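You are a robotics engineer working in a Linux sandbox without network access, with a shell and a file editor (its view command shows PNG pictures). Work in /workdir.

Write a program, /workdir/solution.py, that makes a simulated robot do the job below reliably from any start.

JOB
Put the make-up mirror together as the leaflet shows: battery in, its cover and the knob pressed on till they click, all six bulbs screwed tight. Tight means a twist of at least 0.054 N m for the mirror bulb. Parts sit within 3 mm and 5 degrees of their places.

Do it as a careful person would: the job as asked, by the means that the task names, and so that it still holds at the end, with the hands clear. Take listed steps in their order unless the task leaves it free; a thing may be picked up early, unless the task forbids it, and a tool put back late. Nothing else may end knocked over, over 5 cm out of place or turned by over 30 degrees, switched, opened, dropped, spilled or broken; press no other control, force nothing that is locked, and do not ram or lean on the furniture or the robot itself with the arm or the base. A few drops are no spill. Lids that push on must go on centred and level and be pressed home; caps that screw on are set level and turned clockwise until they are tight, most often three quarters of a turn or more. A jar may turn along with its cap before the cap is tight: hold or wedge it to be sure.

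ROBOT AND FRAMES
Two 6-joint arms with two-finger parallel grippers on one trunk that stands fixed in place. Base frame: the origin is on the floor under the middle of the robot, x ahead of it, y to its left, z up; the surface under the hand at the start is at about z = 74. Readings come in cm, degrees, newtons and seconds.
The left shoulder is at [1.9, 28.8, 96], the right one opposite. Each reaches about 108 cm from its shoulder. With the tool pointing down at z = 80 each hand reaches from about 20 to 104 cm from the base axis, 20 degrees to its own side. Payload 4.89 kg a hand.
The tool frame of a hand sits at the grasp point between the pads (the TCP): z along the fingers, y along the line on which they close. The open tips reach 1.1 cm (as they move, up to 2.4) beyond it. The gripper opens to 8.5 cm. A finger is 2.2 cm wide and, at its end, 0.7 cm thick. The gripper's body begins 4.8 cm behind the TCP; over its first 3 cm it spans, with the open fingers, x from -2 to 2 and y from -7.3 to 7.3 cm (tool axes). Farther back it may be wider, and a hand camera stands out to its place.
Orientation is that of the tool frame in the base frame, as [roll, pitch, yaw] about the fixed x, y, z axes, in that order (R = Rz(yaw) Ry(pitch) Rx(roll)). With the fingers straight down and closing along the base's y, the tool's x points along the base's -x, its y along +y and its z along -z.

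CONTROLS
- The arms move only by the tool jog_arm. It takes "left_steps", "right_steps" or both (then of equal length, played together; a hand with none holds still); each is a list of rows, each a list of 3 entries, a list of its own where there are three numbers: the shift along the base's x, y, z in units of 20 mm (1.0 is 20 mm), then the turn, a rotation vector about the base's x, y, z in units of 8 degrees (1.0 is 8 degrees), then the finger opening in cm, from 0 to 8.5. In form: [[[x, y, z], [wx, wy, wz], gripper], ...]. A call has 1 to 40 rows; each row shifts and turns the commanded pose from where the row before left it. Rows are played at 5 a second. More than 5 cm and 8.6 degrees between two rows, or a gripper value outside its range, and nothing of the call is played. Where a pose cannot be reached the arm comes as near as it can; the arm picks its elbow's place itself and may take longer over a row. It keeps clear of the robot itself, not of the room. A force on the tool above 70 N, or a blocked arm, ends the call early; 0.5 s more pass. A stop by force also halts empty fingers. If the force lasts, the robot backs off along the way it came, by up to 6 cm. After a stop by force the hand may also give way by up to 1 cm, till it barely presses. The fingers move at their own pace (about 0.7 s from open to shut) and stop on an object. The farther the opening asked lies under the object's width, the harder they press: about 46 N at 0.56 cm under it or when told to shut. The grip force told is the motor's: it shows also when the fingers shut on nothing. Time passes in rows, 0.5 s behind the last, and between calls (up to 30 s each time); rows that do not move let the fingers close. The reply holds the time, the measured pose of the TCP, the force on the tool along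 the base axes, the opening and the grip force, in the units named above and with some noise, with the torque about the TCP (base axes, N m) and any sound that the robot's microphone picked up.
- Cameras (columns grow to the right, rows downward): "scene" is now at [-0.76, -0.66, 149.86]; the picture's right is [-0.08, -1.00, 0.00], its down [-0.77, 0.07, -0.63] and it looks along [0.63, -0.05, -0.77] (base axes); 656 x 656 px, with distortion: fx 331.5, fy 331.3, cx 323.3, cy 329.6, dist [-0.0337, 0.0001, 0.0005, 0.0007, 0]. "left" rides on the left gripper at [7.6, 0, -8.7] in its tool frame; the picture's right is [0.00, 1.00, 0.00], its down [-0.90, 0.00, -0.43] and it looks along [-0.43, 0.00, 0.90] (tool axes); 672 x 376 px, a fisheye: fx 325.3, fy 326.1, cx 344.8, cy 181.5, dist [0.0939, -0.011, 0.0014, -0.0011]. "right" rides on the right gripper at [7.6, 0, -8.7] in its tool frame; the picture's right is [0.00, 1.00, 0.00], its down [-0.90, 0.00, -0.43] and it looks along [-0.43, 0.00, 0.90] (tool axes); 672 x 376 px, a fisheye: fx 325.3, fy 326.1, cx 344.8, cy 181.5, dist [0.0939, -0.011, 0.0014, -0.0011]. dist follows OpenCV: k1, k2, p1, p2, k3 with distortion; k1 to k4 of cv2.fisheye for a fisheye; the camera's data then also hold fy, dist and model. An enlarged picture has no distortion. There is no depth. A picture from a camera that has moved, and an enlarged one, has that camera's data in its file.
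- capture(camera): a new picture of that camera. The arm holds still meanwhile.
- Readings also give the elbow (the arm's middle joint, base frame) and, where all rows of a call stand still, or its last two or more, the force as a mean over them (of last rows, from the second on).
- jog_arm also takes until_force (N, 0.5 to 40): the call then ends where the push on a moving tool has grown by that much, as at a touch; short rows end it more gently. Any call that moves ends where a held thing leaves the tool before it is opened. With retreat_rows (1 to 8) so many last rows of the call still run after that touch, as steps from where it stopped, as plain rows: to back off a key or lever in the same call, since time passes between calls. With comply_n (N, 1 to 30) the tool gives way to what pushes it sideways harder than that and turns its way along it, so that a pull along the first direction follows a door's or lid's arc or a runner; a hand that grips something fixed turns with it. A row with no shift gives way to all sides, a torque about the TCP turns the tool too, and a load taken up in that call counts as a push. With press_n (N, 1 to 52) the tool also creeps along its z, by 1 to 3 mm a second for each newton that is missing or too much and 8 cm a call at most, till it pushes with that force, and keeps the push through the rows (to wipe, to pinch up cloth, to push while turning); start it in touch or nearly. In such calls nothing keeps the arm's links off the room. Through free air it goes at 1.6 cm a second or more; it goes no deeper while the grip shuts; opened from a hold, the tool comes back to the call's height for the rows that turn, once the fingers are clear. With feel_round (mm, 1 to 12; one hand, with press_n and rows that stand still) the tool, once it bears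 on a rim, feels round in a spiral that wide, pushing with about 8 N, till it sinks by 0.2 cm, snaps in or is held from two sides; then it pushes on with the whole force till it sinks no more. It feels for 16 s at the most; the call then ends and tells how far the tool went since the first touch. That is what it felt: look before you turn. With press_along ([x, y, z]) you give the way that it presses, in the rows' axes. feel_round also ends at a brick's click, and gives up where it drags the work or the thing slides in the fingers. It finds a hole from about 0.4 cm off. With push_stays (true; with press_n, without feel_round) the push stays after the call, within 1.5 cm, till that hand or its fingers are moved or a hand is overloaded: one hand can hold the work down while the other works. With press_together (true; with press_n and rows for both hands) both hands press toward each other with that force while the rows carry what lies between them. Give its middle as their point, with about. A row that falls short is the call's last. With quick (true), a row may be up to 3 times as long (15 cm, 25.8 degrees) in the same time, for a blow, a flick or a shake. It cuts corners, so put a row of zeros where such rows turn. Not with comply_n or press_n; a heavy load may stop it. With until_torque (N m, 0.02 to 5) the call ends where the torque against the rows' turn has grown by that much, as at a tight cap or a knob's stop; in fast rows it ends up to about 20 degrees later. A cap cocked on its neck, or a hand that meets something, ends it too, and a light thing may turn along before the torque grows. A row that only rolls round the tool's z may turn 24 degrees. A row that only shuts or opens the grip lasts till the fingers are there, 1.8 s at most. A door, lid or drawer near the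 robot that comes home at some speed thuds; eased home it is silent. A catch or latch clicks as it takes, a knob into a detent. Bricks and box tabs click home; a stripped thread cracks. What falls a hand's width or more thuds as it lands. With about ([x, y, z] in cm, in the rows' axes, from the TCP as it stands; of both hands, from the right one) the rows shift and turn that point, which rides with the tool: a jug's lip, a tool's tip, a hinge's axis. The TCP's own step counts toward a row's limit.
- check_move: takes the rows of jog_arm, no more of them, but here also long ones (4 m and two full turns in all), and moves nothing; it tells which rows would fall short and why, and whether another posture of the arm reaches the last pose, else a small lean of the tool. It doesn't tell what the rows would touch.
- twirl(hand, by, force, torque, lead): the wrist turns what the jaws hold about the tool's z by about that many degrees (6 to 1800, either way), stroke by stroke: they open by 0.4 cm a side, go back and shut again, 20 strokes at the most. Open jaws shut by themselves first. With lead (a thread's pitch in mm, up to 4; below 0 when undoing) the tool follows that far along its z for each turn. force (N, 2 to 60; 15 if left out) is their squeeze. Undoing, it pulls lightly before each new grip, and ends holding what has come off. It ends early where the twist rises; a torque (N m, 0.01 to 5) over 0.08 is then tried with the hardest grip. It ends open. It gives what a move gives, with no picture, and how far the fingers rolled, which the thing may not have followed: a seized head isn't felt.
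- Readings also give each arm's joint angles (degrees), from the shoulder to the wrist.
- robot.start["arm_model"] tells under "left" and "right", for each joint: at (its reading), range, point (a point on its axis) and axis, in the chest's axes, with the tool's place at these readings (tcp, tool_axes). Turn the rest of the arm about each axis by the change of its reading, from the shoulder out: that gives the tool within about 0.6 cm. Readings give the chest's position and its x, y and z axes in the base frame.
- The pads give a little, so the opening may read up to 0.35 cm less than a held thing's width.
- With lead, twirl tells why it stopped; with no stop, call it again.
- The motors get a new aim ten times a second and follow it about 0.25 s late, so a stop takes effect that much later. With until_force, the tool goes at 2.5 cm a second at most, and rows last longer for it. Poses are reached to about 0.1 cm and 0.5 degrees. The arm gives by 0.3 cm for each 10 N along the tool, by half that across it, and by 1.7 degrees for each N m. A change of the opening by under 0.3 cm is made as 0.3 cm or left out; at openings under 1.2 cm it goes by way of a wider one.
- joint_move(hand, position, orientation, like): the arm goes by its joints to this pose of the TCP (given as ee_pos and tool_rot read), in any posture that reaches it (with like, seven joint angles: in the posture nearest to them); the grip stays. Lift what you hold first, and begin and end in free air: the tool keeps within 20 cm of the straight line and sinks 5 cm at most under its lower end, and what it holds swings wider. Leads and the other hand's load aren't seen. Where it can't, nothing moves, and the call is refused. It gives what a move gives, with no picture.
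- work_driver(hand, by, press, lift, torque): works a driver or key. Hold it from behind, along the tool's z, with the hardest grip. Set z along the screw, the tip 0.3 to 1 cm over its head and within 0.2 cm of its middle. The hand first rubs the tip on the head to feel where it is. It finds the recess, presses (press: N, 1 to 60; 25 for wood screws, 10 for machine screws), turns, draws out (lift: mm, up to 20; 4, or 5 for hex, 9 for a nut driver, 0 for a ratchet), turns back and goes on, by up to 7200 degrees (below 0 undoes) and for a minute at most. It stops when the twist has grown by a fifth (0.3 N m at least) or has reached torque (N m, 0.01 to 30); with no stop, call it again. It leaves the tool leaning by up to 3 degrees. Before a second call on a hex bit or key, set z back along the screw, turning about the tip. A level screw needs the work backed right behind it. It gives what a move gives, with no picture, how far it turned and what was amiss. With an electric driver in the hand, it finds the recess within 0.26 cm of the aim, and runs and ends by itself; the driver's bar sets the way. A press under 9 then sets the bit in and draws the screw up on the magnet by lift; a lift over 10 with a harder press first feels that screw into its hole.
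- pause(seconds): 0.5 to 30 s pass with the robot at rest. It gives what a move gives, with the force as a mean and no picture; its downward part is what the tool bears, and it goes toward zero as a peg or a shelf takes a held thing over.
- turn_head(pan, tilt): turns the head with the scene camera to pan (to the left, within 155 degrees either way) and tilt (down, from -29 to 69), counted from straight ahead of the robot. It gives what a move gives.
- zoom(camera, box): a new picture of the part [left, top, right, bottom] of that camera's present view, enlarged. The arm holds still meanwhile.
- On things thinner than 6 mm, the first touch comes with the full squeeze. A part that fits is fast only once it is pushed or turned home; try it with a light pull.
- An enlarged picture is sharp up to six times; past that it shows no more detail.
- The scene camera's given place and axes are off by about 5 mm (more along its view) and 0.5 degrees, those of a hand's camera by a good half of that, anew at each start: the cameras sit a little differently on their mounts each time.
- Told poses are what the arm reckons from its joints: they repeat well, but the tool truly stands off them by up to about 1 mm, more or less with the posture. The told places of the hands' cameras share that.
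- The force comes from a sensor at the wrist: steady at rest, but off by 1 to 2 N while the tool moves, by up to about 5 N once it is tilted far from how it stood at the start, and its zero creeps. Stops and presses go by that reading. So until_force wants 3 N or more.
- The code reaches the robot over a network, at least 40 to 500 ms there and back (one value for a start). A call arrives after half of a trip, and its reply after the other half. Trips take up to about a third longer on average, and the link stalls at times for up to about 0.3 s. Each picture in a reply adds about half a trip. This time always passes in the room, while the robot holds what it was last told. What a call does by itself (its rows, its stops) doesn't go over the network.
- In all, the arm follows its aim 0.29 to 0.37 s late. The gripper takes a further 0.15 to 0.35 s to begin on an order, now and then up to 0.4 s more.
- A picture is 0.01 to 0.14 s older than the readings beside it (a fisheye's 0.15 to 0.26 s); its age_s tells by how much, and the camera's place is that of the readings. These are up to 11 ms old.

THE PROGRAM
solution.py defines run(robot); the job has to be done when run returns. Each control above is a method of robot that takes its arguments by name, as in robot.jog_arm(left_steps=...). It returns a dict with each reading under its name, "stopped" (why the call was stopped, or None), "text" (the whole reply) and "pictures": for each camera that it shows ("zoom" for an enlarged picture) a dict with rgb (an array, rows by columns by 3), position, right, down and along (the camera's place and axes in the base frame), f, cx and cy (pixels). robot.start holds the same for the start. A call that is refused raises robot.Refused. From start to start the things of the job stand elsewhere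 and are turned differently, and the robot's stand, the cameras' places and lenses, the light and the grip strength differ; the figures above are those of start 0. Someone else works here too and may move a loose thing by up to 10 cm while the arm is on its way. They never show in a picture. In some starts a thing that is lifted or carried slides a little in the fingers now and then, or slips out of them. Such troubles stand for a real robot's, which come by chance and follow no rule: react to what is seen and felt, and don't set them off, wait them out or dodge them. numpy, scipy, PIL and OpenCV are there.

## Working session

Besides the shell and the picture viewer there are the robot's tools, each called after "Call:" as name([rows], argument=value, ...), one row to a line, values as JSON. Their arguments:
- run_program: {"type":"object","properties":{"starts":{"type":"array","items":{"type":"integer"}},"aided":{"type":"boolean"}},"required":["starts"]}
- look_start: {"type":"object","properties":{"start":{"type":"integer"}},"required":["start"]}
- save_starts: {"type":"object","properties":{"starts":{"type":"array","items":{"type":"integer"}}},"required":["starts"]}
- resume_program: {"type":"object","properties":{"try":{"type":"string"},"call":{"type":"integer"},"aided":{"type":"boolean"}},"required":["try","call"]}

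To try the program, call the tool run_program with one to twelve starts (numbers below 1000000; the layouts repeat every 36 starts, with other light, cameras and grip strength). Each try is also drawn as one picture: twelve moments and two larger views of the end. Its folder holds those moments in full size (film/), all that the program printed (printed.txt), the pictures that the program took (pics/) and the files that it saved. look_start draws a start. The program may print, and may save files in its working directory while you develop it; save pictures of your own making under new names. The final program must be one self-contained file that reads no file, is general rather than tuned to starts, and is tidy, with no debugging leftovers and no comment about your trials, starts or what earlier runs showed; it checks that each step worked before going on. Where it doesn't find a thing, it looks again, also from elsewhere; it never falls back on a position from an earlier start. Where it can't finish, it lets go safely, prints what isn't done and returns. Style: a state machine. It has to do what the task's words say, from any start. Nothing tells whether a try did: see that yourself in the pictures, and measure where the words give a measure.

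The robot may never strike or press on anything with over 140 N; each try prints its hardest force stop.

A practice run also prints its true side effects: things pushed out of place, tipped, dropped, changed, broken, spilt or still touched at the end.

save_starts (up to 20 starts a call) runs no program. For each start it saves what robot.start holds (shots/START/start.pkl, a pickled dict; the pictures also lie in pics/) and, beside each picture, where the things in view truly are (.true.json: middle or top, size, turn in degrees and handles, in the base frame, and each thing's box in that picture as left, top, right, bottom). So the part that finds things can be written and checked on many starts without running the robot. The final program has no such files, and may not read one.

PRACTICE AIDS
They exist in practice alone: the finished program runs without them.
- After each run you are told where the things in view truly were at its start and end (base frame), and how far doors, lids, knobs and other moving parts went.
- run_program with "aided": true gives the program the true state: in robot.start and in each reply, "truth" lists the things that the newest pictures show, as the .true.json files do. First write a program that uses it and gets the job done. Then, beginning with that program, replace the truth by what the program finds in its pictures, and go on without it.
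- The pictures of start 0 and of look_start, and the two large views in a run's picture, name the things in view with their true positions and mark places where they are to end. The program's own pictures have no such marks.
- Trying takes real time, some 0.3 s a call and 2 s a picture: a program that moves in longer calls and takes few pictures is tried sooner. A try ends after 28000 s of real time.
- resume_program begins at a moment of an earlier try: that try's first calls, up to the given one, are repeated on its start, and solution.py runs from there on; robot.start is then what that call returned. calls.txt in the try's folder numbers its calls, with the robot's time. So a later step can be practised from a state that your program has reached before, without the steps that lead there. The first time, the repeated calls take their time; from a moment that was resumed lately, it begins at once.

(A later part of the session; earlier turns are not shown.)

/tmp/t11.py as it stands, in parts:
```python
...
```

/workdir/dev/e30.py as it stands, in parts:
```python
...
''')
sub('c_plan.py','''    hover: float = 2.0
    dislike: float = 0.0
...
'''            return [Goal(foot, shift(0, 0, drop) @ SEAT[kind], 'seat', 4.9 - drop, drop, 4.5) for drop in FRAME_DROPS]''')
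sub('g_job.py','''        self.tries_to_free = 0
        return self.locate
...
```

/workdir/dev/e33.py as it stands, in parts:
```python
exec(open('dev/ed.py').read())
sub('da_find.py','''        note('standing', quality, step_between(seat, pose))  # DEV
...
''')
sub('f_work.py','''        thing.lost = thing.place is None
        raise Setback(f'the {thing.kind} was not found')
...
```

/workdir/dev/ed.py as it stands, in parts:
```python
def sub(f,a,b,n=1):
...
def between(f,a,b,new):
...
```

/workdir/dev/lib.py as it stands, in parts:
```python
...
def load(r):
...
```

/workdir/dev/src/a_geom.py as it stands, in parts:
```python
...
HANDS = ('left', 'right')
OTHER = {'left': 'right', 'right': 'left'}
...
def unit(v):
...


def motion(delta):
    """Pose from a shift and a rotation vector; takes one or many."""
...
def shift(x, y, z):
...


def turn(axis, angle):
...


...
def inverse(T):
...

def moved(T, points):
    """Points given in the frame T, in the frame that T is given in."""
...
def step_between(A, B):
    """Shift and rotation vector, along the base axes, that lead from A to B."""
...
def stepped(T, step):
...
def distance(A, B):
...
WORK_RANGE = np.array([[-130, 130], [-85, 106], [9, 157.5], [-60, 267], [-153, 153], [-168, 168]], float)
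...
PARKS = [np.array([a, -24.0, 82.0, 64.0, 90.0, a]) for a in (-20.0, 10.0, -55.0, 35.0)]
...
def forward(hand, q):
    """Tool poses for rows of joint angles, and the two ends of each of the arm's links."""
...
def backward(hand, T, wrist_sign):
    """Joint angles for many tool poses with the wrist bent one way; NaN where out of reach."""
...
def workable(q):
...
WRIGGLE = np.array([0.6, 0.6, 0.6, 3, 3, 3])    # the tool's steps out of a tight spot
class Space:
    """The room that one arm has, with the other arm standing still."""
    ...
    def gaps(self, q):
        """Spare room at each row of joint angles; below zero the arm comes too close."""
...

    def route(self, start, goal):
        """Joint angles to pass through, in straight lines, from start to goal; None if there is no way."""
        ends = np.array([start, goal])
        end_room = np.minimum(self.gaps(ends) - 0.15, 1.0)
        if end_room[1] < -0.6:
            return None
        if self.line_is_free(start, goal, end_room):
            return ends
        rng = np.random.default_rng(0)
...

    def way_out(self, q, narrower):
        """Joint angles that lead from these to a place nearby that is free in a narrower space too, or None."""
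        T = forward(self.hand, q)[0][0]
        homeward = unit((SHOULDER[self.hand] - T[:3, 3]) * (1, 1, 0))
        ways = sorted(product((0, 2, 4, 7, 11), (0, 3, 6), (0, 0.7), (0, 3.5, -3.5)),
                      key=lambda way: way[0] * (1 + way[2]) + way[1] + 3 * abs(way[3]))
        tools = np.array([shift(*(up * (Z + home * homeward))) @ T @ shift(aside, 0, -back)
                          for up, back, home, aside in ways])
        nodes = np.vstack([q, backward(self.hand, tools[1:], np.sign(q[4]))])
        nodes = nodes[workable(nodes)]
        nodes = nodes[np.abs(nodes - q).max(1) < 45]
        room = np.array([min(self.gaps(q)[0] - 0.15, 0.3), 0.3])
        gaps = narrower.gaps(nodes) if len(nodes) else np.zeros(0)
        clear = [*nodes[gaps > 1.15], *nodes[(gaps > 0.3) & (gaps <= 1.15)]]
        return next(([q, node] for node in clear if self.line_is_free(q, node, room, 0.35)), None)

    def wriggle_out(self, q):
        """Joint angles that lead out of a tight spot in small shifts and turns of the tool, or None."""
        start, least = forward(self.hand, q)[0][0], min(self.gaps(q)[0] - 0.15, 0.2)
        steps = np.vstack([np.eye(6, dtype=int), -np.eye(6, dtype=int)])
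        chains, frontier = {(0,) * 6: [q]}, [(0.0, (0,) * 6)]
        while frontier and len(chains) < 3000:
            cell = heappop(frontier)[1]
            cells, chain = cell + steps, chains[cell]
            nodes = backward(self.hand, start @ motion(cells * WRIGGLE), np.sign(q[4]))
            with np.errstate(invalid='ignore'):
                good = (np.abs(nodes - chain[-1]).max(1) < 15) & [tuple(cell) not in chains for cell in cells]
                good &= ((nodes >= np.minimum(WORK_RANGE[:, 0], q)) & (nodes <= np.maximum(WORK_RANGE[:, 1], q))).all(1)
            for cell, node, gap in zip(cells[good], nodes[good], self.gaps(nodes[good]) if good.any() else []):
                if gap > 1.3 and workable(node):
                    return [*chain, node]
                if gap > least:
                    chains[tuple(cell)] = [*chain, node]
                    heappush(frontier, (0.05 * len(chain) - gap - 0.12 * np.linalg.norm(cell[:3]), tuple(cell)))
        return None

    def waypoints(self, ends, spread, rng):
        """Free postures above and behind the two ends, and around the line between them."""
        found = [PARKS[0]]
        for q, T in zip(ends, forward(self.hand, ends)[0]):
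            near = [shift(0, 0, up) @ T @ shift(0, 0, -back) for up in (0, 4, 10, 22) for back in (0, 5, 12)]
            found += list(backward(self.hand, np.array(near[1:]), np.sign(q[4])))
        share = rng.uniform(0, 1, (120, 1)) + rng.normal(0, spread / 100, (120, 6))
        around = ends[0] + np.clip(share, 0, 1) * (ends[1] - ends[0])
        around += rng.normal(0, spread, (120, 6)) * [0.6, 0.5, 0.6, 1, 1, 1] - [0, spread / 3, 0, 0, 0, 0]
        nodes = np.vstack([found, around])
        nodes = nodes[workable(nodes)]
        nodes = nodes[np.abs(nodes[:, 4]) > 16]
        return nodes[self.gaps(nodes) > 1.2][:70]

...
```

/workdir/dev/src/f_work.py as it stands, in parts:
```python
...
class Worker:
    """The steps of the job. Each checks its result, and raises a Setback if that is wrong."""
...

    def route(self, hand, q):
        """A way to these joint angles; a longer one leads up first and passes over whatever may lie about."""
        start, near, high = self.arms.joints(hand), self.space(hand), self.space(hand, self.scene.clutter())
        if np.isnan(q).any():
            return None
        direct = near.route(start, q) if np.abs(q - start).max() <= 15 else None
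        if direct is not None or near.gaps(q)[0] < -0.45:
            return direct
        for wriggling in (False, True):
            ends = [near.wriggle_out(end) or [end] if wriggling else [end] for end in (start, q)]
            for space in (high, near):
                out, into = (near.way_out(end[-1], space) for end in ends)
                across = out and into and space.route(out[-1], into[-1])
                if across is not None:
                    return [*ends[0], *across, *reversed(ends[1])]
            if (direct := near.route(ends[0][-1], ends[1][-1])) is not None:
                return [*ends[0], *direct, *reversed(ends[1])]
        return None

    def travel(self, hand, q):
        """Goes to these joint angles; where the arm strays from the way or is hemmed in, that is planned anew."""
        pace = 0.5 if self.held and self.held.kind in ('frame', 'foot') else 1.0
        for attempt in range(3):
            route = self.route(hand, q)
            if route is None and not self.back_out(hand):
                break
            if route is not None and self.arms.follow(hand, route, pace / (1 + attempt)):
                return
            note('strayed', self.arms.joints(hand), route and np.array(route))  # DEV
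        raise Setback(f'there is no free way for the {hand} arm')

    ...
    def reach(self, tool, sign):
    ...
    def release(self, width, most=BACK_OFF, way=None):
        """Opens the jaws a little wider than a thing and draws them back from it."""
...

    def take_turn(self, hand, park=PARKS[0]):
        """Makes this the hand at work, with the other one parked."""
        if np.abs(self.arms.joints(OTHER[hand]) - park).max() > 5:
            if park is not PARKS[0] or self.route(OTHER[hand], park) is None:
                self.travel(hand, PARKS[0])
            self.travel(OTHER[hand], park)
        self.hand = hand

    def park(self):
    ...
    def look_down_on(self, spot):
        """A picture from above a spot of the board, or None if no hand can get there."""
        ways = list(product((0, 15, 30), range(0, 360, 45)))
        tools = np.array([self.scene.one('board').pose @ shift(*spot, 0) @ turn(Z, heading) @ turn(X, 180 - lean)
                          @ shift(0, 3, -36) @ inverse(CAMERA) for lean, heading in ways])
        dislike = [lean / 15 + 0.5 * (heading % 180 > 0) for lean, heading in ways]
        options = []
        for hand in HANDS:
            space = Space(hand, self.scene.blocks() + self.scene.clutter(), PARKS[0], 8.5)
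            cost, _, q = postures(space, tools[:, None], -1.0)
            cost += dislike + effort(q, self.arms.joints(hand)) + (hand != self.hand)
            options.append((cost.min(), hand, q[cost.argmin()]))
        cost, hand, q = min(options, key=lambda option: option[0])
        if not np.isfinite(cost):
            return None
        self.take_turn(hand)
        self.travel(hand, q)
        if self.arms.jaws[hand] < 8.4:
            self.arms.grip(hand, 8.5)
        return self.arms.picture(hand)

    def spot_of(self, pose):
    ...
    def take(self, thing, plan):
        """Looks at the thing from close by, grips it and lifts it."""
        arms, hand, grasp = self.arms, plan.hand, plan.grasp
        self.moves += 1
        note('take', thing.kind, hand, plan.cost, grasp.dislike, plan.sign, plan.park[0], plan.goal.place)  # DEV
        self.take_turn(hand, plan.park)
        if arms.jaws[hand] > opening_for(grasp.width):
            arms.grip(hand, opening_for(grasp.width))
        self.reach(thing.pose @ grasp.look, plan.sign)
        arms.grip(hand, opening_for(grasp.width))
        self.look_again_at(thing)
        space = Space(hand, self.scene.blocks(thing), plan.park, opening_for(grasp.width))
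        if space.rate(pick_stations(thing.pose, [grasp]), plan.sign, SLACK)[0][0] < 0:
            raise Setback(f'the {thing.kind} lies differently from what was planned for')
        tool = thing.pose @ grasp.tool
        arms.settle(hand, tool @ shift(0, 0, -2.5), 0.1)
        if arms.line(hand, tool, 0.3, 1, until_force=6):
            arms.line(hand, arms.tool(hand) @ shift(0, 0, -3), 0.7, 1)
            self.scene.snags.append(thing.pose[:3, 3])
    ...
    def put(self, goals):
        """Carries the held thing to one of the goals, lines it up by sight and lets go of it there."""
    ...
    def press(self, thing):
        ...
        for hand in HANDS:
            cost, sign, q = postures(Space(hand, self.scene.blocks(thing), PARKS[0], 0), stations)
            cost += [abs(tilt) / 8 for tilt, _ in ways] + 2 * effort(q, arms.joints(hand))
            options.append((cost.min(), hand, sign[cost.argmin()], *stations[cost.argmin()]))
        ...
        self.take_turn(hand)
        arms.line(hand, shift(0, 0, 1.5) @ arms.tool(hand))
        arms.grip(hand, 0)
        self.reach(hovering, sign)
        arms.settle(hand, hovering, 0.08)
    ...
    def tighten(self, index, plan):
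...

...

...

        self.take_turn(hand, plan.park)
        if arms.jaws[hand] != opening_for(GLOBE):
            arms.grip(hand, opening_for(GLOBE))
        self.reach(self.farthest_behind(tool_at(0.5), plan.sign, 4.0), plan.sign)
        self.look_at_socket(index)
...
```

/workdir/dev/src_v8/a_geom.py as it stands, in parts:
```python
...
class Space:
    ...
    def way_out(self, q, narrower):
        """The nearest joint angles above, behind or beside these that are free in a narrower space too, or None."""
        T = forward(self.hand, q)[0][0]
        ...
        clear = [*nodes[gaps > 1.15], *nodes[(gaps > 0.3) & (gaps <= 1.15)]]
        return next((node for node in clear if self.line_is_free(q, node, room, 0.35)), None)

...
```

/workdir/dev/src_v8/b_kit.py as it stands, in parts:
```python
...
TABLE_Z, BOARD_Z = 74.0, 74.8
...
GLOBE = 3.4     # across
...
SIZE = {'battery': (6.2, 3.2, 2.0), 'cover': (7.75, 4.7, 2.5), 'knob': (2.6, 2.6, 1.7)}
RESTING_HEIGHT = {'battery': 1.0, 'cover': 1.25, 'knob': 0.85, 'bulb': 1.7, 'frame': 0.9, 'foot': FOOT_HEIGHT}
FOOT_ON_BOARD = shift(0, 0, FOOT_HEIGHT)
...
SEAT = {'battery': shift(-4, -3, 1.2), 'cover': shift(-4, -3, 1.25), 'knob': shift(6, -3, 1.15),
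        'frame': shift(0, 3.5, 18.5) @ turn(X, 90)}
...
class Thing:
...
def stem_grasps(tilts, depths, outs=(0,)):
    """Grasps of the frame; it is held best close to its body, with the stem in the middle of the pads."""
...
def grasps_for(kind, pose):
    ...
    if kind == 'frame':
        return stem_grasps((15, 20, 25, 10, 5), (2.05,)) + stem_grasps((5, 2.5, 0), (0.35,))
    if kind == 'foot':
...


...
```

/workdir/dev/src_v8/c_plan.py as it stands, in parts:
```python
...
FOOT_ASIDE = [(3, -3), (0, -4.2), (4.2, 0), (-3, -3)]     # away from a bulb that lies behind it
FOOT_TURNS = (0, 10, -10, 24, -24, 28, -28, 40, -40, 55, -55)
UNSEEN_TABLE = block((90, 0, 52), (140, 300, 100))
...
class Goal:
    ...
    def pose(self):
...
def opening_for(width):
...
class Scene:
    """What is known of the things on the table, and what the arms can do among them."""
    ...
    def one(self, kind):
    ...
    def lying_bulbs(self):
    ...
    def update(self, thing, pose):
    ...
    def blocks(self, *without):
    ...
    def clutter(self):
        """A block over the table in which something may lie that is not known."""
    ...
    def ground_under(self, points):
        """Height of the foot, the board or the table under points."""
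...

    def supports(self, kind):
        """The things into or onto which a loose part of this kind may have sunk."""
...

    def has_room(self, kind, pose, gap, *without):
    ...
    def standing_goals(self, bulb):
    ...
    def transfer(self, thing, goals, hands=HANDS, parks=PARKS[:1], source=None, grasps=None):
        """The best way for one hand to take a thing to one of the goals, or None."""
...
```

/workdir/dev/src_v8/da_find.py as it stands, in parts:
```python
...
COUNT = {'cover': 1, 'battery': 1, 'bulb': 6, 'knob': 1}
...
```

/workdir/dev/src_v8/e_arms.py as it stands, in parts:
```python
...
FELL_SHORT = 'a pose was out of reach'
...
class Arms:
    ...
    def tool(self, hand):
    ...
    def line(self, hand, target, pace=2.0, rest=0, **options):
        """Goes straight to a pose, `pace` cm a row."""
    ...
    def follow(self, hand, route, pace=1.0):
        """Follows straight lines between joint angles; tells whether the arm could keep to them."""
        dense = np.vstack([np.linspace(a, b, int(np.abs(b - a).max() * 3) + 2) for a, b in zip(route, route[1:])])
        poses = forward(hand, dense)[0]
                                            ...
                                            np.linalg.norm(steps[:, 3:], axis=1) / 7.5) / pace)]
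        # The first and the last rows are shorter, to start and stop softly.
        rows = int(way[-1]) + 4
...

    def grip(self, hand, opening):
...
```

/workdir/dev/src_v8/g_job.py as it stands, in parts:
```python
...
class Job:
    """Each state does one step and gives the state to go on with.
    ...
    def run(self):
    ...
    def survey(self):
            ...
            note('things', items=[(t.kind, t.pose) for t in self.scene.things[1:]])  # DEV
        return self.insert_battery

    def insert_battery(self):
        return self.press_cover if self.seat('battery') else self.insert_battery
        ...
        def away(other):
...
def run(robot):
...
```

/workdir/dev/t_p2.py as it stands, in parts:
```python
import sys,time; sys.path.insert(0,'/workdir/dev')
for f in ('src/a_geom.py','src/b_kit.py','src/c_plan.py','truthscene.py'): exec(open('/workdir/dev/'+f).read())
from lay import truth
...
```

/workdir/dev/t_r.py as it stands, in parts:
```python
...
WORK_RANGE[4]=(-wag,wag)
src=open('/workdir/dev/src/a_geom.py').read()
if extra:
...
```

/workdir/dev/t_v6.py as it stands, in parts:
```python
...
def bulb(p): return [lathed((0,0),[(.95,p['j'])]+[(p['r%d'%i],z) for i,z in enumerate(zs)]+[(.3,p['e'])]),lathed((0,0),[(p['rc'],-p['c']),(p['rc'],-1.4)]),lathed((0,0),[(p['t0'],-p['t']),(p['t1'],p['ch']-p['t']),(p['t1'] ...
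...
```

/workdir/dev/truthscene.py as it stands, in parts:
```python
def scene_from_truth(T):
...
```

```bash
cd /workdir && cat > /tmp/e2.py <<'EOF'
exec(open('dev/ed.py').read())
sub('a_geom.py','"""Joint angles that lead from these to a place nearby that is free in a narrower space too, or None."""','"""The nearest joint angles above, behind or beside these that are free in a narrower space too, or None."""')
sub('a_geom.py','next(([q, node] for node in clear','next((node for node in clear')
sub('a_geom.py','    def way_out(self','''    def high_route(self, start, goal, high):
        """A route that keeps to a higher space as far as it can, or None."""
        for space in (high, self):
            ends = [self.way_out(end, space) for end in (start, goal)]
            across = None if any(end is None for end in ends) else space.route(*ends)
            if across is not None:
                return [start, *across, goal]
        return self.route(start, goal)

    def way_out(self''')
between('a_geom.py','    def wriggle_out(self','    def waypoints(self','''    def wriggle_out(self, q):
        """Joint angles that lead out of a tight spot, as far as that can be done, by small shifts and turns."""
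        start, room = forward(self.hand, q)[0][0], self.gaps(q)[0]
        lowest, highest = np.minimum(WORK_RANGE[:, 0], q), np.maximum(WORK_RANGE[:, 1], q)
        steps = np.vstack([np.eye(6, dtype=int), -np.eye(6, dtype=int)])
        chains, frontier = {(0,) * 6: [q]}, [(0.0, (0,) * 6)]
        while frontier and room < 1.5 and len(chains) < 3000:
            cell = heappop(frontier)[1]
            cells, chain = cell + steps, chains[cell]
            nodes = backward(self.hand, start @ motion(cells * WRIGGLE), np.sign(q[4]))
            with np.errstate(invalid='ignore'):
                good = ((nodes >= lowest) & (nodes <= highest) & (np.abs(nodes - chain[-1]) < 15)).all(1)
            good &= [tuple(cell) not in chains for cell in cells]
            for cell, node, gap in zip(cells[good], nodes[good], self.gaps(nodes[good]) if good.any() else []):
                if gap > 1.5 and workable(node):
                    return [*chain, node]
                if gap > min(room - 0.15, 0.2):
                    chains[tuple(cell)] = [*chain, node]
                    heappush(frontier, (0.05 * len(chain) - gap - 0.12 * np.linalg.norm(cell[:3]), tuple(cell)))
        return [q]

''')
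between('f_work.py','    def route(self','    def travel(self','''    def route(self, hand, q):
        """A way to these joint angles; a longer one leads up first and passes over whatever may lie about."""
        start, near, high = self.arms.joints(hand), self.space(hand), self.space(hand, self.scene.clutter())
        if np.isnan(q).any() or near.gaps(q)[0] < -0.45:
            return None
        route = near.route(start, q) if np.abs(q - start).max() <= 15 else None
        route = near.high_route(start, q, high) if route is None else route
        if route is not None:
            return route
        out, into = near.wriggle_out(start), near.wriggle_out(q)
        route = near.high_route(out[-1], into[-1], high)
        return None if route is None else [*out, *route, *reversed(into)]

''')
between('e_arms.py','        dense = np.vstack(','        # The first and the last','''        poses, way = [forward(hand, route[0])[0]], [[0.0]]
        for a, b in zip(route, route[1:]):
            leg = forward(hand, np.linspace(a, b, int(np.abs(b - a).max() * 3) + 2))[0]
            steps = np.linalg.norm(step_between(leg[:-1], leg[1:]).reshape(-1, 2, 3), axis=2)
            rows = (steps / (4.0, 7.5)).max(1) / pace
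            poses.append(leg[1:])
            way.append(rows * max(2 / rows.sum(), 1) if rows.sum() > 0.05 else rows)    # short legs are not cut
        poses, way = np.concatenate(poses), np.cumsum(np.concatenate(way))
''')
sub('f_work.py','''    def take_turn(self''','''    def set_jaws(self, opening):
        """Opens or shuts the empty jaws; where they have no room for that, the arm first goes to its park."""
        arms, hand = self.arms, self.hand
        if arms.jaws[hand] != opening:
            room = [Space(hand, self.scene.blocks(), arms.joints(OTHER[hand]), width).gaps(arms.joints(hand))[0]
                    for width in np.linspace(arms.jaws[hand], opening, 4)]
            if min(room) < min(room[0] - 0.1, 0.2):
                self.travel(hand, PARKS[0])
            arms.grip(hand, opening)

    def take_turn(self''')
sub('f_work.py','''        if arms.jaws[hand] > opening_for(grasp.width):
            arms.grip(hand, opening_for(grasp.width))
        self.reach(thing.pose @ grasp.look, plan.sign)
        arms.grip(hand, opening_for(grasp.width))
''','''        self.set_jaws(opening_for(grasp.width))
        self.reach(thing.pose @ grasp.look, plan.sign)
''')
sub('f_work.py','''        if arms.jaws[hand] != opening_for(GLOBE):
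            arms.grip(hand, opening_for(GLOBE))
''','''        self.set_jaws(opening_for(GLOBE))
''')
sub('f_work.py','''        arms.line(hand, shift(0, 0, 1.5) @ arms.tool(hand))
        arms.grip(hand, 0)
''','''        self.set_jaws(0)
''')
sub('f_work.py','''        if self.arms.jaws[hand] < 8.4:
            self.arms.grip(hand, 8.5)
''','''        self.set_jaws(8.5)
''')
sub('b_kit.py','stem_grasps((5, 2.5, 0), (0.35,))','stem_grasps((5, 2.5, 0, -2.5, -5), (0.35,))')
sub('c_plan.py','24, -24, 28, -28,','24, -24, 27, -27,')
EOF
python /tmp/e2.py; cat > /tmp/t13.py <<'EOF'
exec(open('/workdir/dev/lib.py').read())
s=Scene(); s.things=[Thing(**t) for t in pickle.load(open('/tmp/s1994.pkl','rb'))]
q=np.array([-47.5,19.5,157.1,87.4,-53.1,-89.5])
class A:
    def __init__(s): s.q={h:PARKS[0] for h in HANDS}; s.o={'left':4.5,'right':4.5}
    def joints(s,h): return s.q[h]
    def opening(s,h): return s.o[h]
w=Worker.__new__(Worker); w.scene=s; w.arms=A(); w.held=None; w.hand='left'; w.arms.q['left']=q
t0=time.time(); r=w.route('left',PARKS[0]); print(time.time()-t0)
sp=w.space('left')
for n in r: print(n,forward('left',n)[0][0,:3,3],sp.gaps(n))
EOF
python /tmp/t13.py; python /tmp/t11.py | tail -1
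```

```text
2.0986766815185547
[-47.5  19.5 157.1  87.4 -53.1 -89.5] [50.91 49.67 87.2 ] [0.47]
[-49.13  19.5  157.13  87.44 -51.47 -89.47] [50.8  50.26 87.2 ] [0.49]
[-50.73  19.5  157.12  87.46 -49.87 -89.44] [50.69 50.85 87.2 ] [0.48]
[-52.29  19.5  157.09  87.45 -48.31 -89.41] [50.58 51.44 87.2 ] [0.61]
[-53.81  19.52 157.02  87.41 -46.79 -89.38] [50.47 52.03 87.2 ] [0.85]
[-55.29  19.53 156.92  87.35 -45.31 -89.35] [50.36 52.62 87.2 ] [1.]
[-55.24  15.63 155.65  77.96 -45.4  -92.31] [50.36 52.62 87.2 ] [1.25]
[-56.68  15.69 155.49  77.78 -43.97 -92.43] [50.25 53.21 87.2 ] [1.64]
[-56.68  15.69 155.49  77.78 -43.97 -92.43] [50.25 53.21 87.2 ] [1.64]
[-56.68  -4.54 152.38  54.44 -43.97 -92.43] [50.25 53.21 94.2 ] [2.78]
[-61.06 -13.54 146.07  46.61 -24.11 -94.69] [ 51.34  50.66 101.55] [2.58]
[-20. -24.  82.  64.  90. -20.] [ 37.3   39.13 132.58] [5.44]
[-20. -24.  82.  64.  90. -20.] [ 37.3   39.13 132.58] [5.44]
[-20. -24.  82.  64.  90. -20.] [ 37.3   39.13 132.58] [5.44]
       [0., 0., 0., 1.]]), place=None, hover=2.5, dislike=0.0, back_off=3.5), cost=np.float64(1.3535132422702971))
```

```bash
cd /workdir && cat > /tmp/mk.py <<'EOF'
exec(open('/workdir/dev/lib.py').read())
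import json
L=pickle.load(open('dev/layouts.pkl','rb'))
for n in range(36):
    if n not in L:
        T=[]
        for f in glob.glob('shots/%d/pics/*.true.json'%n):
            for t in json.load(open(f))['things']:
                if not any(u['name']==t['name'] and np.allclose(u['centre'],t['centre'],atol=.3) for u in T): T.append(t)
        try:
            sc=scene_from_truth(T); L[n]=[(t.kind,t.pose,t.place) for t in sc.things]
        except Exception as e: print(n,'fail',e); continue
    print(n,len(L[n]),sum(k=='bulb' for k,_,_ in L[n]),end=' | ')
pickle.dump(L,open('dev/layouts2.pkl','wb'))
EOF
python /tmp/mk.py; sed -n 1,222p dev/src/da_find.py | grep -n "^def \|^[A-Z_]* =" 
```

```text
0 13 6 | 1 13 6 | 2 13 6 | 3 13 6 | 4 13 6 | 5 13 6 | 6 13 6 | 7 13 6 | 8 13 6 | 9 13 6 | 10 13 6 | 11 13 6 | 12 13 6 | 13 13 6 | 14 13 6 | 15 13 6 | 16 13 6 | 17 13 6 | 18 13 6 | 19 13 6 | 20 13 6 | 21 13 6 | 22 13 6 | 23 13 6 | 24 13 6 | 25 13 6 | 26 13 6 | 27 13 6 | 28 13 6 | 29 13 6 | 30 13 6 | 31 13 6 | 32 13 6 | 33 13 6 | 34 13 6 | 35 13 6 | 5:COUNT = {'cover': 1, 'battery': 1, 'bulb': 6, 'knob': 1}
6:GOOD_FIT = 0.45
7:TOP_EDGES = {'foot': [rectangle((0, 0, 0), FOOT_SIZE, 2.25)],
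9:KIT_OUTLINE = [Marking(rectangle((*BOARD_MIDDLE, 0), BOARD_SIZE - 1.0))] + [
12:HEADINGS = [turn(Z, yaw) for yaw in range(0, 180, 12)]
13:USUAL_WAYS = {'bulb': [shift(0, 0, RESTING_HEIGHT['bulb']) @ turn(Z, yaw) @ turn(X, tilt)
17:ODD_WAYS = {kind: [lying(kind, T @ turn(*way)) for T in HEADINGS for way in ways] for kind, ways in (
22:def find_level(views, shape, poses, tries=5, spacing=6.5):
45:def find_board(views):
50:def find_leaflet(views, board):
57:def find_standing(view, scene):
67:def find_moved(view, scene, thing, spot):
85:def fit_large(view, kind, guesses, blockers):
96:def likeness(view, kind, points):
117:def likely_spots(view, scene, kind, fallen):
142:def likely_poses(view, kind, point, ways):
154:def on_sight_line(view, point, height, way):
161:def recognise(view, scene, kind, point, fallen):
181:def fit_loose(view, scene, kind, guesses, blockers):
197:def fit_flat(view, scene, kind, guess, blockers):
216:def right_way_up(view, kind, pose, blockers):
```

```bash
cd /workdir && cat > /tmp/e3.py <<'EOF'
exec(open('dev/ed.py').read())
sub('c_plan.py','''    def supports(self, kind):''','''    def room_to_roll(self, bulb):
        """How far a lying bulb can roll, to either side, before it drops off the board."""
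        ways = np.arange(0, 10, 0.2)
        points = bulb.pose[:3, 3] + np.multiply.outer([ways, -ways], unit(np.cross(bulb.pose[:3, 2], Z)))
        off = (self.ground_under(points.reshape(-1, 3)).reshape(2, -1) < BOARD_Z).any(0)
        return ways[off.argmax()] if off.any() and bulb.pose[2, 3] > BOARD_Z + GLOBE / 2 - 0.4 else np.inf

    def supports(self, kind):''')
EOF
python /tmp/e3.py; cat > /tmp/t14.py <<'EOF'
exec(open('/workdir/dev/lib.py').read())
L=pickle.load(open('dev/layouts2.pkl','rb'))
for n in range(36):
    sc=Scene(); sc.things=[Thing(*t) for t in L[n]]; B=sc.one('board').pose
    for b in sc.lying_bulbs():
        r=sc.room_to_roll(b)
        if r<3.5: print(n,r,moved(inverse(B),b.pose[:3,3]),B[:3,:3].T@b.pose[:3,2])
EOF
python /tmp/t14.py
```

```text
1 2.0 [17.07 10.59  1.64] [ 0.71 -0.7   0.02]
1 3.4000000000000004 [33.71  8.78  1.65] [ 0.99  0.14 -0.  ]
2 2.6 [ 33.77 -12.94   1.79] [-0.87 -0.49  0.02]
2 0.0 [ 8.64 12.27  1.5 ] [-0.24  0.96 -0.12]
2 2.0 [33.21  9.67  1.74] [-0.28 -0.96  0.09]
3 3.4000000000000004 [-9.31 10.1   1.7 ] [-0.58  0.81 -0.01]
4 1.4000000000000001 [23.41 11.41  1.76] [-0.41  0.84  0.36]
6 2.8000000000000003 [13.61  9.38  1.59] [-0.97  0.22  0.02]
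7 3.2 [19.29  9.98  1.73] [-0.65 -0.76  0.05]
10 2.0 [28.89 10.26  1.68] [ 0.96  0.27 -0.01]
10 2.0 [22.71 10.12  1.72] [ 0.99 -0.1  -0.06]
11 1.8 [33.37 -8.85  1.65] [-0.02 -1.   -0.02]
11 1.6 [ 4.62 10.89  1.76] [-0.77  0.64 -0.07]
13 0.4 [ 34.67 -12.31   1.73] [ 0.1  -0.99 -0.05]
18 1.2000000000000002 [-1.66 10.88  1.6 ] [1.   0.07 0.01]
18 1.6 [33.71 -3.64  1.73] [ 0.5  -0.86 -0.05]
18 0.8 [34.26  6.39  1.63] [-0.1   0.99 -0.04]
19 2.0 [-6.81 10.11  1.81] [-0.99 -0.1  -0.07]
19 1.4000000000000001 [33.86  0.42  1.71] [-0.42  0.91  0.02]
19 1.8 [  8.29 -19.74   1.53] [-0.15  0.99  0.05]
21 0.8 [ 34.51 -11.72   1.64] [-0.63 -0.78  0.02]
24 1.8 [33.24 -5.92  1.65] [0.12 0.99 0.01]
24 1.0 [  1.46 -19.34   1.69] [ 0.78 -0.62 -0.01]
25 1.0 [ 4.72 11.17  1.7 ] [ 0.92 -0.39  0.  ]
25 0.8 [29.39 11.73  1.67] [-0.34  0.94 -0.03]
26 1.0 [10.46 11.26  1.7 ] [-0.87  0.48  0.  ]
26 0.2 [25.67 11.94  1.7 ] [-0.63  0.78  0.  ]
27 1.6 [34.21  9.2   1.85] [-0.86 -0.5   0.02]
30 0.2 [-6.8  11.82  1.7 ] [1.   0.02 0.  ]
30 2.6 [32.9  10.05  1.7 ] [-0.56  0.83  0.  ]
31 3.4000000000000004 [32.07  9.8   1.69] [ 0.4   0.91 -0.12]
31 2.2 [33.01  2.95  1.63] [-0.32  0.95  0.01]
33 0.6000000000000001 [ 3.7  11.61  1.7 ] [-0.89  0.45  0.  ]
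35 1.0 [34.04 -1.34  1.62] [ 0.21  0.98 -0.05]
35 3.4000000000000004 [33.29  3.75  1.65] [ 0.85 -0.51 -0.12]
```

```bash
cd /workdir && cat > /tmp/e4.py <<'EOF'
exec(open('dev/ed.py').read())
sub('g_job.py','''        return self.insert_battery

    def insert_battery(self):''','''        return self.secure_bulbs

    def secure_bulbs(self):
        """Before the board is touched, stands up the bulbs that could roll off its edge and away."""
        scene = self.scene
        loose = [thing for thing in scene.things if thing.kind in SIZE and thing.place is None]
        for bulb in sorted(scene.lying_bulbs(), key=scene.room_to_roll) if len(loose) == len(SIZE) else []:
            goals = [goal for goal in scene.standing_goals(bulb)
                     if all(distance(goal.pose, part.pose) > 9 for part in loose)]
            if scene.room_to_roll(bulb) < 1.5 and (plan := scene.transfer(bulb, goals)):
                self.worker.take(bulb, plan)
                self.worker.put(goals)
                return self.secure_bulbs
        return self.insert_battery

    def insert_battery(self):''')
EOF
python /tmp/e4.py
cat > dev/mock.py <<'EOF'
# kinematics-only stand-in for the robot and the cameras: finds dead ends of the planning
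exec(open('/workdir/dev/lib.py').read())
import io,contextlib,traceback
LAY=pickle.load(open('/workdir/dev/layouts2.pkl','rb'))
REAL=WORK_RANGE+np.array([[-8,8],[-4,4],[-8,6],[-6,6],[-6,6],[-8,8]])
class FakeArms(Arms):
    def __init__(s):
        s.q={h:PARKS[0].copy() for h in HANDS}; s.jaws={h:8.5 for h in HANDS}; s.mount_error={h:np.eye(4) for h in HANDS}; s.sounds=[]; s.now={'stopped':None}; s.w=None; s.calls=0
    def tool(s,h): return forward(h,s.q[h])[0][0]
    def joints(s,h): return s.q[h].copy()
    def opening(s,h): return s.w.width if s.w.held and h==s.w.hand else s.jaws[h]
    def squeeze(s,h): return 20
    def force(s,h): return np.zeros(3)
    def steady_force(s,h): return np.zeros(3)
    def clicked(s): return True
    def play(s,hand,steps,rest=0,**o):
        s.calls+=1
        for step in np.reshape(steps,(-1,6)):
            q=backward(hand,stepped(s.tool(hand),step),np.sign(s.q[hand][4]))[0]
            if np.isnan(q).any() or (q<REAL[:,0]).any() or (q>REAL[:,1]).any() or np.abs(q-s.q[hand]).max()>90:
                s.w.log.append('short %s %s'%(s.q[hand],q)); return FELL_SHORT
            s.q[hand]=q
        return None
    def follow(s,hand,route,pace=1):
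        s.calls+=1; s.q[hand]=np.array(route[-1])+s.w.rng.normal(0,.05,6); return True
    def picture(s,h): return True
    def enlarged(s,*a): return True
    def call(s,c,**a): return {'stopped':'twist','fingers rolled':0}
class FakeWorker(Worker):
    def __init__(s,lay,seed,trouble):
        s.arms,s.scene=FakeArms(),Scene(); s.arms.w=s; s.hand='left'; s.held=s.hold=s.width=s.last_seen=None; s.calibrated=[]; s.moves=0
        s.rng=np.random.default_rng(seed); s.log=[]; s.trouble=trouble
        s.all=[Thing(k,p.copy(),pl) for k,p,pl in LAY[lay]]; s.hidden=[]
        for t in s.all:
            if t.place is None and t.kind in COUNT: s.jit(t,.1,3)
            if t.kind=='leaflet': s.jit(t,.3,.7)
    def jit(s,t,xy,a,z=0): 
        s.scene.update(t,stepped(t.pose,np.r_[s.rng.normal(0,xy,2),s.rng.normal(0,z),0,0,s.rng.normal(0,a)]))
    def locate(s):
        s.scene.things=[t for t in s.all if t.kind not in COUNT]; s.hidden=[t for t in s.all if t.kind in COUNT]; return []
    def calibrate(s,h): s.calibrated.append(h)
    def survey(s):
        if s.hidden:
            s.look_down_on(s.spot_of(s.hidden[0].pose) if s.last_seen is not None else (8,-3))
            for t in s.hidden: t.lost=False
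            s.scene.things+=s.hidden; s.hidden=[]
        return []
    def find_again(s,t):
        s.look_down_on(s.spot_of(t.pose))
        if t.kind=='frame' and distance(t.pose,s.scene.one('foot').pose@SEAT['frame'])<2: t.place='seat'
        s.jit(t,.1,.3); t.lost=False
    def lose(s,t,why):
        e=Worker.lose(s,t,why)
        if t.kind in COUNT: s.hidden.append(t)
        return e
    def scatter(s,t,near,most):
        for _ in range(300):
            p=near+np.r_[s.rng.uniform(-most,most,2),0]; b=moved(inverse(s.scene.one('board').pose),p)
            if np.linalg.norm(p-near)>most or not(-36<b[0]<50 and -21<b[1]<19): continue
            g=s.scene.ground_under(p)
            if g>BOARD_Z: continue
            P=shift(p[0],p[1],g+RESTING_HEIGHT[t.kind])@turn(Z,s.rng.uniform(0,360))@(turn(X,90) if t.kind=='bulb' else np.eye(4))
            if s.scene.has_room(t.kind,shift(0,0,.35)@P,.1,t): t.pose=P; return True
    def look_again_at(s,t):
        if t.kind in COUNT and t.place is None and s.rng.random()<s.trouble and s.scatter(t,t.pose[:3,3],10):
            raise s.lose(t,'was moved (mock) to %s'%moved(inverse(s.scene.one('board').pose),t.pose[:3,3]))
        if t.kind=='bulb' and t.place is None and not hasattr(t,'rolled'):
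            t.rolled=1; P=shift(*unit(np.cross(t.pose[:3,2],Z))*s.rng.normal(0,.4))@t.pose
            if s.scene.has_room('bulb',shift(0,0,.35)@P,0,t): t.pose=P
        s.jit(t,.05,1.5 if t.kind=='bulb' else .2)
    def look_at_held(s,view):
        s.hold=s.hold@motion(np.r_[s.rng.normal(0,.04,3),s.rng.normal(0,.6,3)])
    def look_at_goal(s,goal):
        t=s.held
        if t.kind in COUNT and s.rng.random()<s.trouble:
            e=s.lose(t,'slipped (mock)'); s.release(s.width); s.scatter(t,t.pose[:3,3],7) or s.scatter(t,t.pose[:3,3],20); s.log.append('to %s'%moved(inverse(s.scene.one('board').pose),t.pose[:3,3])); raise e
        s.look_at_held(0)
    def let_go(s,goal):
        t=s.held; Worker.let_go(s,goal)
        if t.kind=='foot': s.jit(t,.2,1.2)
        if t.kind=='frame' and goal.place is None: t.pose=t.pose@turn(X,s.rng.normal(0,1.5))
    def check_place(s,t): pass
    def look_at_socket(s,index,pulled=0):
        f=s.scene.one('frame'); base=s.scene.one('foot').pose@SEAT['frame']@shift(0,-18.5,0)
        if not hasattr(s,'sway') or s.rng.random()<.3: s.sway=np.r_[0,0,0,s.rng.normal(0,.7),s.rng.normal(0,.7),s.rng.normal(0,.2)]
        s.scene.update(f,base@motion(s.sway)@shift(0,18.5,0))
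    def holds_on(s,*a): return True
    def travel(s,hand,q):
        try: Worker.travel(s,hand,q)
        except Setback: s.log.append('NOWAY %s %s -> %s %s %s'%(hand,s.arms.q[hand],q,s.space(hand).gaps(s.arms.q[hand]),s.space(hand).gaps(np.nan_to_num(q)))); raise
def one(lay,seed,trouble):
    job=Job.__new__(Job); w=job.worker=FakeWorker(lay,seed,trouble); job.scene=w.scene; job.views=[]; job.tries_to_free=0
    class O:
        def write(s,x):
            if x.strip(): w.log.append(x.strip())
        def flush(s): pass
    t0=time.process_time()
    with contextlib.redirect_stdout(O()):
        try: job.run()
        except Exception: w.log.append(traceback.format_exc())
    return job,w,time.process_time()-t0
if __name__=='__main__':
    trouble=float(sys.argv[1])
    for seed in eval(sys.argv[2]):
        job,w,t=one(seed%36,seed,trouble); ok=w.log[-1].startswith('The mirror is put')
        f=step_between(w.scene.one('board').pose@FOOT_ON_BOARD,w.scene.one('foot').pose)
        print('OK  ' if ok else 'FAIL',seed,seed%36,'cpu %.0f'%t,'moves',w.moves,'foot',f[[0,1,5]].round(0),flush=True)
        seen=[]
        for l in w.log[:-1 if ok else None]:
            if l[:60] not in seen and (not ok or ('mock' not in l and not l.startswith('to '))): print('      ',l[:230] if 'Traceback' not in l else l,flush=True)
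            seen.append(l[:60])
        if not ok: pickle.dump(dict(things=[{k:v for k,v in t.__dict__.items() if k!='rolled'} for t in w.scene.things],q=w.arms.q,jaws=w.arms.jaws),open('/tmp/mock_%d.pkl'%seed,'wb'))
EOF
export OMP_NUM_THREADS=1 OPENBLAS_NUM_THREADS=1; timeout 500 python dev/mock.py 0 "[0,35,22]" & timeout 500 python dev/mock.py 0 "[14,31,33]"; wait
```

```text
FAIL 14 14 cpu 0 moves 1 foot [-0.  0.  0.]
       Traceback (most recent call last):
  File "/workdir/dev/mock.py", line 99, in one
    try: job.run()
         ~~~~~~~^^
  File "/workdir/dev/src/g_job.py", line 26, in run
    state = state()
  File "/workdir/dev/src/g_job.py", line 73, in insert_battery
    return self.press_cover if self.seat('battery') else self.insert_battery
                               ~~~~~~~~~^^^^^^^^^^^
  File "/workdir/dev/src/g_job.py", line 153, in seat
    if thing.place is None and not self.move_one_of([thing], goals_for):
                                   ~~~~~~~~~~~~~~~~^^^^^^^^^^^^^^^^^^^^
  File "/workdir/dev/src/g_job.py", line 170, in move_one_of
    self.worker.take(thing, plan)
    ~~~~~~~~~~~~~~~~^^^^^^^^^^^^^
  File "/workdir/dev/src/f_work.py", line 324, in take
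    note('gripped', thing.kind, arms.opening(hand), arms.now[hand + '_gripper_force'], arms.force(hand))  # DEV
                                                    ~~~~~~~~^^^^^^^^^^^^^^^^^^^^^^^^^
KeyError: 'left_gripper_force'

FAIL 0 0 cpu 0 moves 1 foot [ 0. -0. -0.]
       Traceback (most recent call last):
  File "/workdir/dev/mock.py", line 99, in one
    try: job.run()
         ~~~~~~~^^
  File "/workdir/dev/src/g_job.py", line 26, in run
    state = state()
  File "/workdir/dev/src/g_job.py", line 73, in insert_battery
    return self.press_cover if self.seat('battery') else self.insert_battery
                               ~~~~~~~~~^^^^^^^^^^^
  File "/workdir/dev/src/g_job.py", line 153, in seat
    if thing.place is None and not self.move_one_of([thing], goals_for):
                                   ~~~~~~~~~~~~~~~~^^^^^^^^^^^^^^^^^^^^
  File "/workdir/dev/src/g_job.py", line 170, in move_one_of
    self.worker.take(thing, plan)
    ~~~~~~~~~~~~~~~~^^^^^^^^^^^^^
  File "/workdir/dev/src/f_work.py", line 324, in take
    note('gripped', thing.kind, arms.opening(hand), arms.now[hand + '_gripper_force'], arms.force(hand))  # DEV
                                                    ~~~~~~~~^^^^^^^^^^^^^^^^^^^^^^^^^
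KeyError: 'left_gripper_force'

FAIL 31 31 cpu 0 moves 1 foot [ 0.  0. -0.]
       Traceback (most recent call last):
  File "/workdir/dev/mock.py", line 99, in one
    try: job.run()
         ~~~~~~~^^
  File "/workdir/dev/src/g_job.py", line 26, in run
    state = state()
  File "/workdir/dev/src/g_job.py", line 73, in insert_battery
    return self.press_cover if self.seat('battery') else self.insert_battery
                               ~~~~~~~~~^^^^^^^^^^^
  File "/workdir/dev/src/g_job.py", line 153, in seat
    if thing.place is None and not self.move_one_of([thing], goals_for):
                                   ~~~~~~~~~~~~~~~~^^^^^^^^^^^^^^^^^^^^
  File "/workdir/dev/src/g_job.py", line 170, in move_one_of
    self.worker.take(thing, plan)
    ~~~~~~~~~~~~~~~~^^^^^^^^^^^^^
  File "/workdir/dev/src/f_work.py", line 324, in take
    note('gripped', thing.kind, arms.opening(hand), arms.now[hand + '_gripper_force'], arms.force(hand))  # DEV
                                                    ~~~~~~~~^^^^^^^^^^^^^^^^^^^^^^^^^
KeyError: 'left_gripper_force'

FAIL 35 35 cpu 0 moves 1 foot [ 0. -0.  0.]
       Traceback (most recent call last):
  File "/workdir/dev/mock.py", line 99, in one
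    try: job.run()
         ~~~~~~~^^
  File "/workdir/dev/src/g_job.py", line 26, in run
    state = state()
  File "/workdir/dev/src/g_job.py", line 67, in secure_bulbs
    self.worker.take(bulb, plan)
    ~~~~~~~~~~~~~~~~^^^^^^^^^^^^
  File "/workdir/dev/src/f_work.py", line 324, in take
    note('gripped', thing.kind, arms.opening(hand), arms.now[hand + '_gripper_force'], arms.force(hand))  # DEV
                                                    ~~~~~~~~^^^^^^^^^^^^^^^^^^^^^^^^^
KeyError: 'left_gripper_force'

FAIL 22 22 cpu 0 moves 1 foot [ 0.  0. -0.]
       Traceback (most recent call last):
  File "/workdir/dev/mock.py", line 99, in one
    try: job.run()
         ~~~~~~~^^
  File "/workdir/dev/src/g_job.py", line 26, in run
    state = state()
  File "/workdir/dev/src/g_job.py", line 73, in insert_battery
    return self.press_cover if self.seat('battery') else self.insert_battery
                               ~~~~~~~~~^^^^^^^^^^^
  File "/workdir/dev/src/g_job.py", line 153, in seat
    if thing.place is None and not self.move_one_of([thing], goals_for):
                                   ~~~~~~~~~~~~~~~~^^^^^^^^^^^^^^^^^^^^
  File "/workdir/dev/src/g_job.py", line 170, in move_one_of
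    self.worker.take(thing, plan)
    ~~~~~~~~~~~~~~~~^^^^^^^^^^^^^
  File "/workdir/dev/src/f_work.py", line 324, in take
    note('gripped', thing.kind, arms.opening(hand), arms.now[hand + '_gripper_force'], arms.force(hand))  # DEV
                                                    ~~~~~~~~^^^^^^^^^^^^^^^^^^^^^^^^^
KeyError: 'left_gripper_force'

FAIL 33 33 cpu 0 moves 1 foot [0. 0. 0.]
       Traceback (most recent call last):
  File "/workdir/dev/mock.py", line 99, in one
    try: job.run()
         ~~~~~~~^^
  File "/workdir/dev/src/g_job.py", line 26, in run
    state = state()
  File "/workdir/dev/src/g_job.py", line 67, in secure_bulbs
    self.worker.take(bulb, plan)
    ~~~~~~~~~~~~~~~~^^^^^^^^^^^^
  File "/workdir/dev/src/f_work.py", line 324, in take
    note('gripped', thing.kind, arms.opening(hand), arms.now[hand + '_gripper_force'], arms.force(hand))  # DEV
                                                    ~~~~~~~~^^^^^^^^^^^^^^^^^^^^^^^^^
KeyError: 'left_gripper_force'
```

```bash
cd /workdir && sed -i "s/s.now={'stopped':None}/s.now={'stopped':None,'left_gripper_force':0,'right_gripper_force':0}/; s/traceback.format_exc()/'Traceback '+traceback.format_exc()[-500:]/" dev/mock.py; export OMP_NUM_THREADS=1 OPENBLAS_NUM_THREADS=1; timeout 500 python dev/mock.py 0 "[0,35,22]" & timeout 500 python dev/mock.py 0 "[14,31,33]"; wait
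```

```text
OK   14 14 cpu 22 moves 19 foot [4. 0. 9.]
       screw_bulbs: the bulb lies differently from what was planned for
OK   0 0 cpu 24 moves 18 foot [-0.  0.  0.]
OK   31 31 cpu 21 moves 20 foot [-0.  0.  0.]
OK   35 35 cpu 45 moves 19 foot [ -0.  -0. -23.]
OK   22 22 cpu 55 moves 21 foot [  0.   0. -25.]
FAIL 33 33 cpu 93 moves 41 foot [-0.  0. -1.]
       NOWAY left [ -29.23   16.34  125.    141.34   90.   -119.79] -> [ -28.82   16.61  125.75  141.91   90.1  -145.94] [1.51] [-0.51]
       place_foot: there is no free way for the left arm
       NOWAY left [-29.45  16.71 124.45 141.16  90.    60.2 ] -> [-29.6   16.29 126.   141.82  88.9   33.32] [1.47] [-0.51]
       NOWAY left [ -29.29   16.16  125.27  141.43   90.   -119.14] -> [ -29.09   16.56  125.42  141.03   89.58 -145.65] [1.33] [-0.51]
       NOWAY left [ -28.9    16.74  124.42  141.15   90.   -117.46] -> [ -28.82   16.28  126.35  142.93   90.14 -145.88] [1.48] [-0.51]
       NOWAY left [ -29.29   16.52  124.73  141.26   90.   -120.54] -> [ -28.9    16.48  125.7   141.72   89.85 -145.57] [1.42] [-0.51]
       NOWAY left [ -29.03   16.03  125.47  141.5    90.   -119.41] -> [ -28.56   16.64  125.81  142.08   90.53 -145.29] [1.54] [-0.51]
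       NOWAY left [ -30.14   15.76  125.87  141.63   90.   -118.08] -> [ -28.33   16.51  126.01  142.62   90.89 -145.01] [1.35] [-0.52]
       NOWAY left [ -29.13   16.81  124.3   141.11   90.   -117.94] -> [ -28.65   16.59  125.64  141.8    90.2  -145.44] [1.44] [-0.52]
       NOWAY left [ -28.96   16.13  125.32  141.45   90.   -118.91] -> [ -29.29   15.9   127.02  143.95   89.22 -146.12] [1.51] [-0.51]
       NOWAY left [ -29.34   16.07  125.4   141.47   90.   -119.75] -> [ -28.58   16.14  126.79  143.94   90.48 -145.46] [1.35] [-0.52]
       NOWAY left [ -29.34   16.51  124.75  141.26   90.   -119.18] -> [ -28.77   16.51  126.05  142.56   90.26 -144.6 ] [1.55] [-0.51]
       NOWAY left [ -29.44   16.02  125.48  141.5    90.   -120.64] -> [ -28.58   16.43  125.98  142.23   90.41 -146.56] [1.46] [-0.52]
       NOWAY left [ -29.8    16.25  125.14  141.39   90.   -118.64] -> [ -28.94   16.51  126.03  142.45   89.91 -145.41] [1.6] [-0.51]
       NOWAY left [ -29.22   16.17  125.25  141.43   90.   -119.65] -> [ -29.49   16.23  125.9   141.6    89.11 -146.59] [1.37] [-0.51]
       NOWAY left [ -29.56   16.19  125.23  141.42   90.   -119.05] -> [ -28.56   16.67  125.84  142.3    90.53 -145.29] [1.53] [-0.51]
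       NOWAY left [ -29.3    16.65  124.55  141.2    90.   -118.08] -> [ -28.56   16.27  126.37  142.96   90.27 -146.69] [1.44] [-0.52]
       NOWAY left [ -29.23   16.49  124.77  141.27   90.   -120.1 ] -> [ -29.04   16.82  124.95  140.32   89.67 -145.41] [1.25] [-0.51]
       NOWAY left [ -29.12   15.92  125.64  141.55   90.   -120.27] -> [ -29.22   16.05  126.82  143.75   89.39 -145.96] [1.58] [-0.51]
       NOWAY left [-29.07  16.87 124.21 141.08  90.    61.  ] -> [-29.01  16.58 125.58 141.29  89.82  33.56] [1.41] [-0.51]
       NOWAY left [ -29.56   16.34  125.    141.34   90.   -121.22] -> [ -28.82   16.4   126.07  142.43   90.23 -145.7 ] [1.51] [-0.51]
       NOWAY left [ -28.84   16.73  124.43  141.16   90.   -118.02] -> [ -29.37   16.31  126.2   142.4    89.18 -146.59] [1.57] [-0.51]
       NOWAY left [ -29.34   16.04  125.46  141.49   90.   -116.61] -> [ -28.75   16.55  125.83  141.99   90.26 -145.13] [1.5] [-0.51]
       NOWAY left [-29.01  16.38 124.95 141.33  90.    59.19] -> [-29.29  16.26 126.45 143.02  89.45  34.54] [1.65] [-0.51]
       NOWAY left [ -29.42   16.26  125.13  141.39   90.   -120.02] -> [ -28.64   16.5   125.94  142.3    90.42 -145.86] [1.49] [-0.51]
       NOWAY left [ -28.9    16.46  124.82  141.28   90.   -119.83] -> [ -29.06   16.41  125.86  141.92   89.73 -145.5 ] [1.45] [-0.51]
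       NOWAY left [ -28.96   16.67  124.51  141.18   90.   -121.46] -> [ -28.54   16.51  126.15  142.83   90.56 -146.12] [1.48] [-0.51]
       NOWAY left [ -29.65   16.14  125.31  141.44   90.   -121.65] -> [ -28.72   16.2   126.86  144.13   90.22 -145.88] [1.46] [-0.51]
       NOWAY left [ -29.3    15.95  125.59  141.54   90.   -120.6 ] -> [ -28.79   16.19  126.51  143.06   90.26 -146.23] [1.45] [-0.51]
       NOWAY left [ -29.03   16.3   125.07  141.37   90.   -120.66] -> [ -29.33   16.43  125.91  142.05   89.47 -145.27] [1.5] [-0.5]
       NOWAY left [ -29.23   16.14  125.3   141.44   90.   -119.31] -> [ -28.53   16.69  125.58  141.78   90.5  -145.74] [1.47] [-0.51]
       Not done: frame, bulb 1, bulb 2, bulb 3, bulb 4, bulb 5, bulb 6
```

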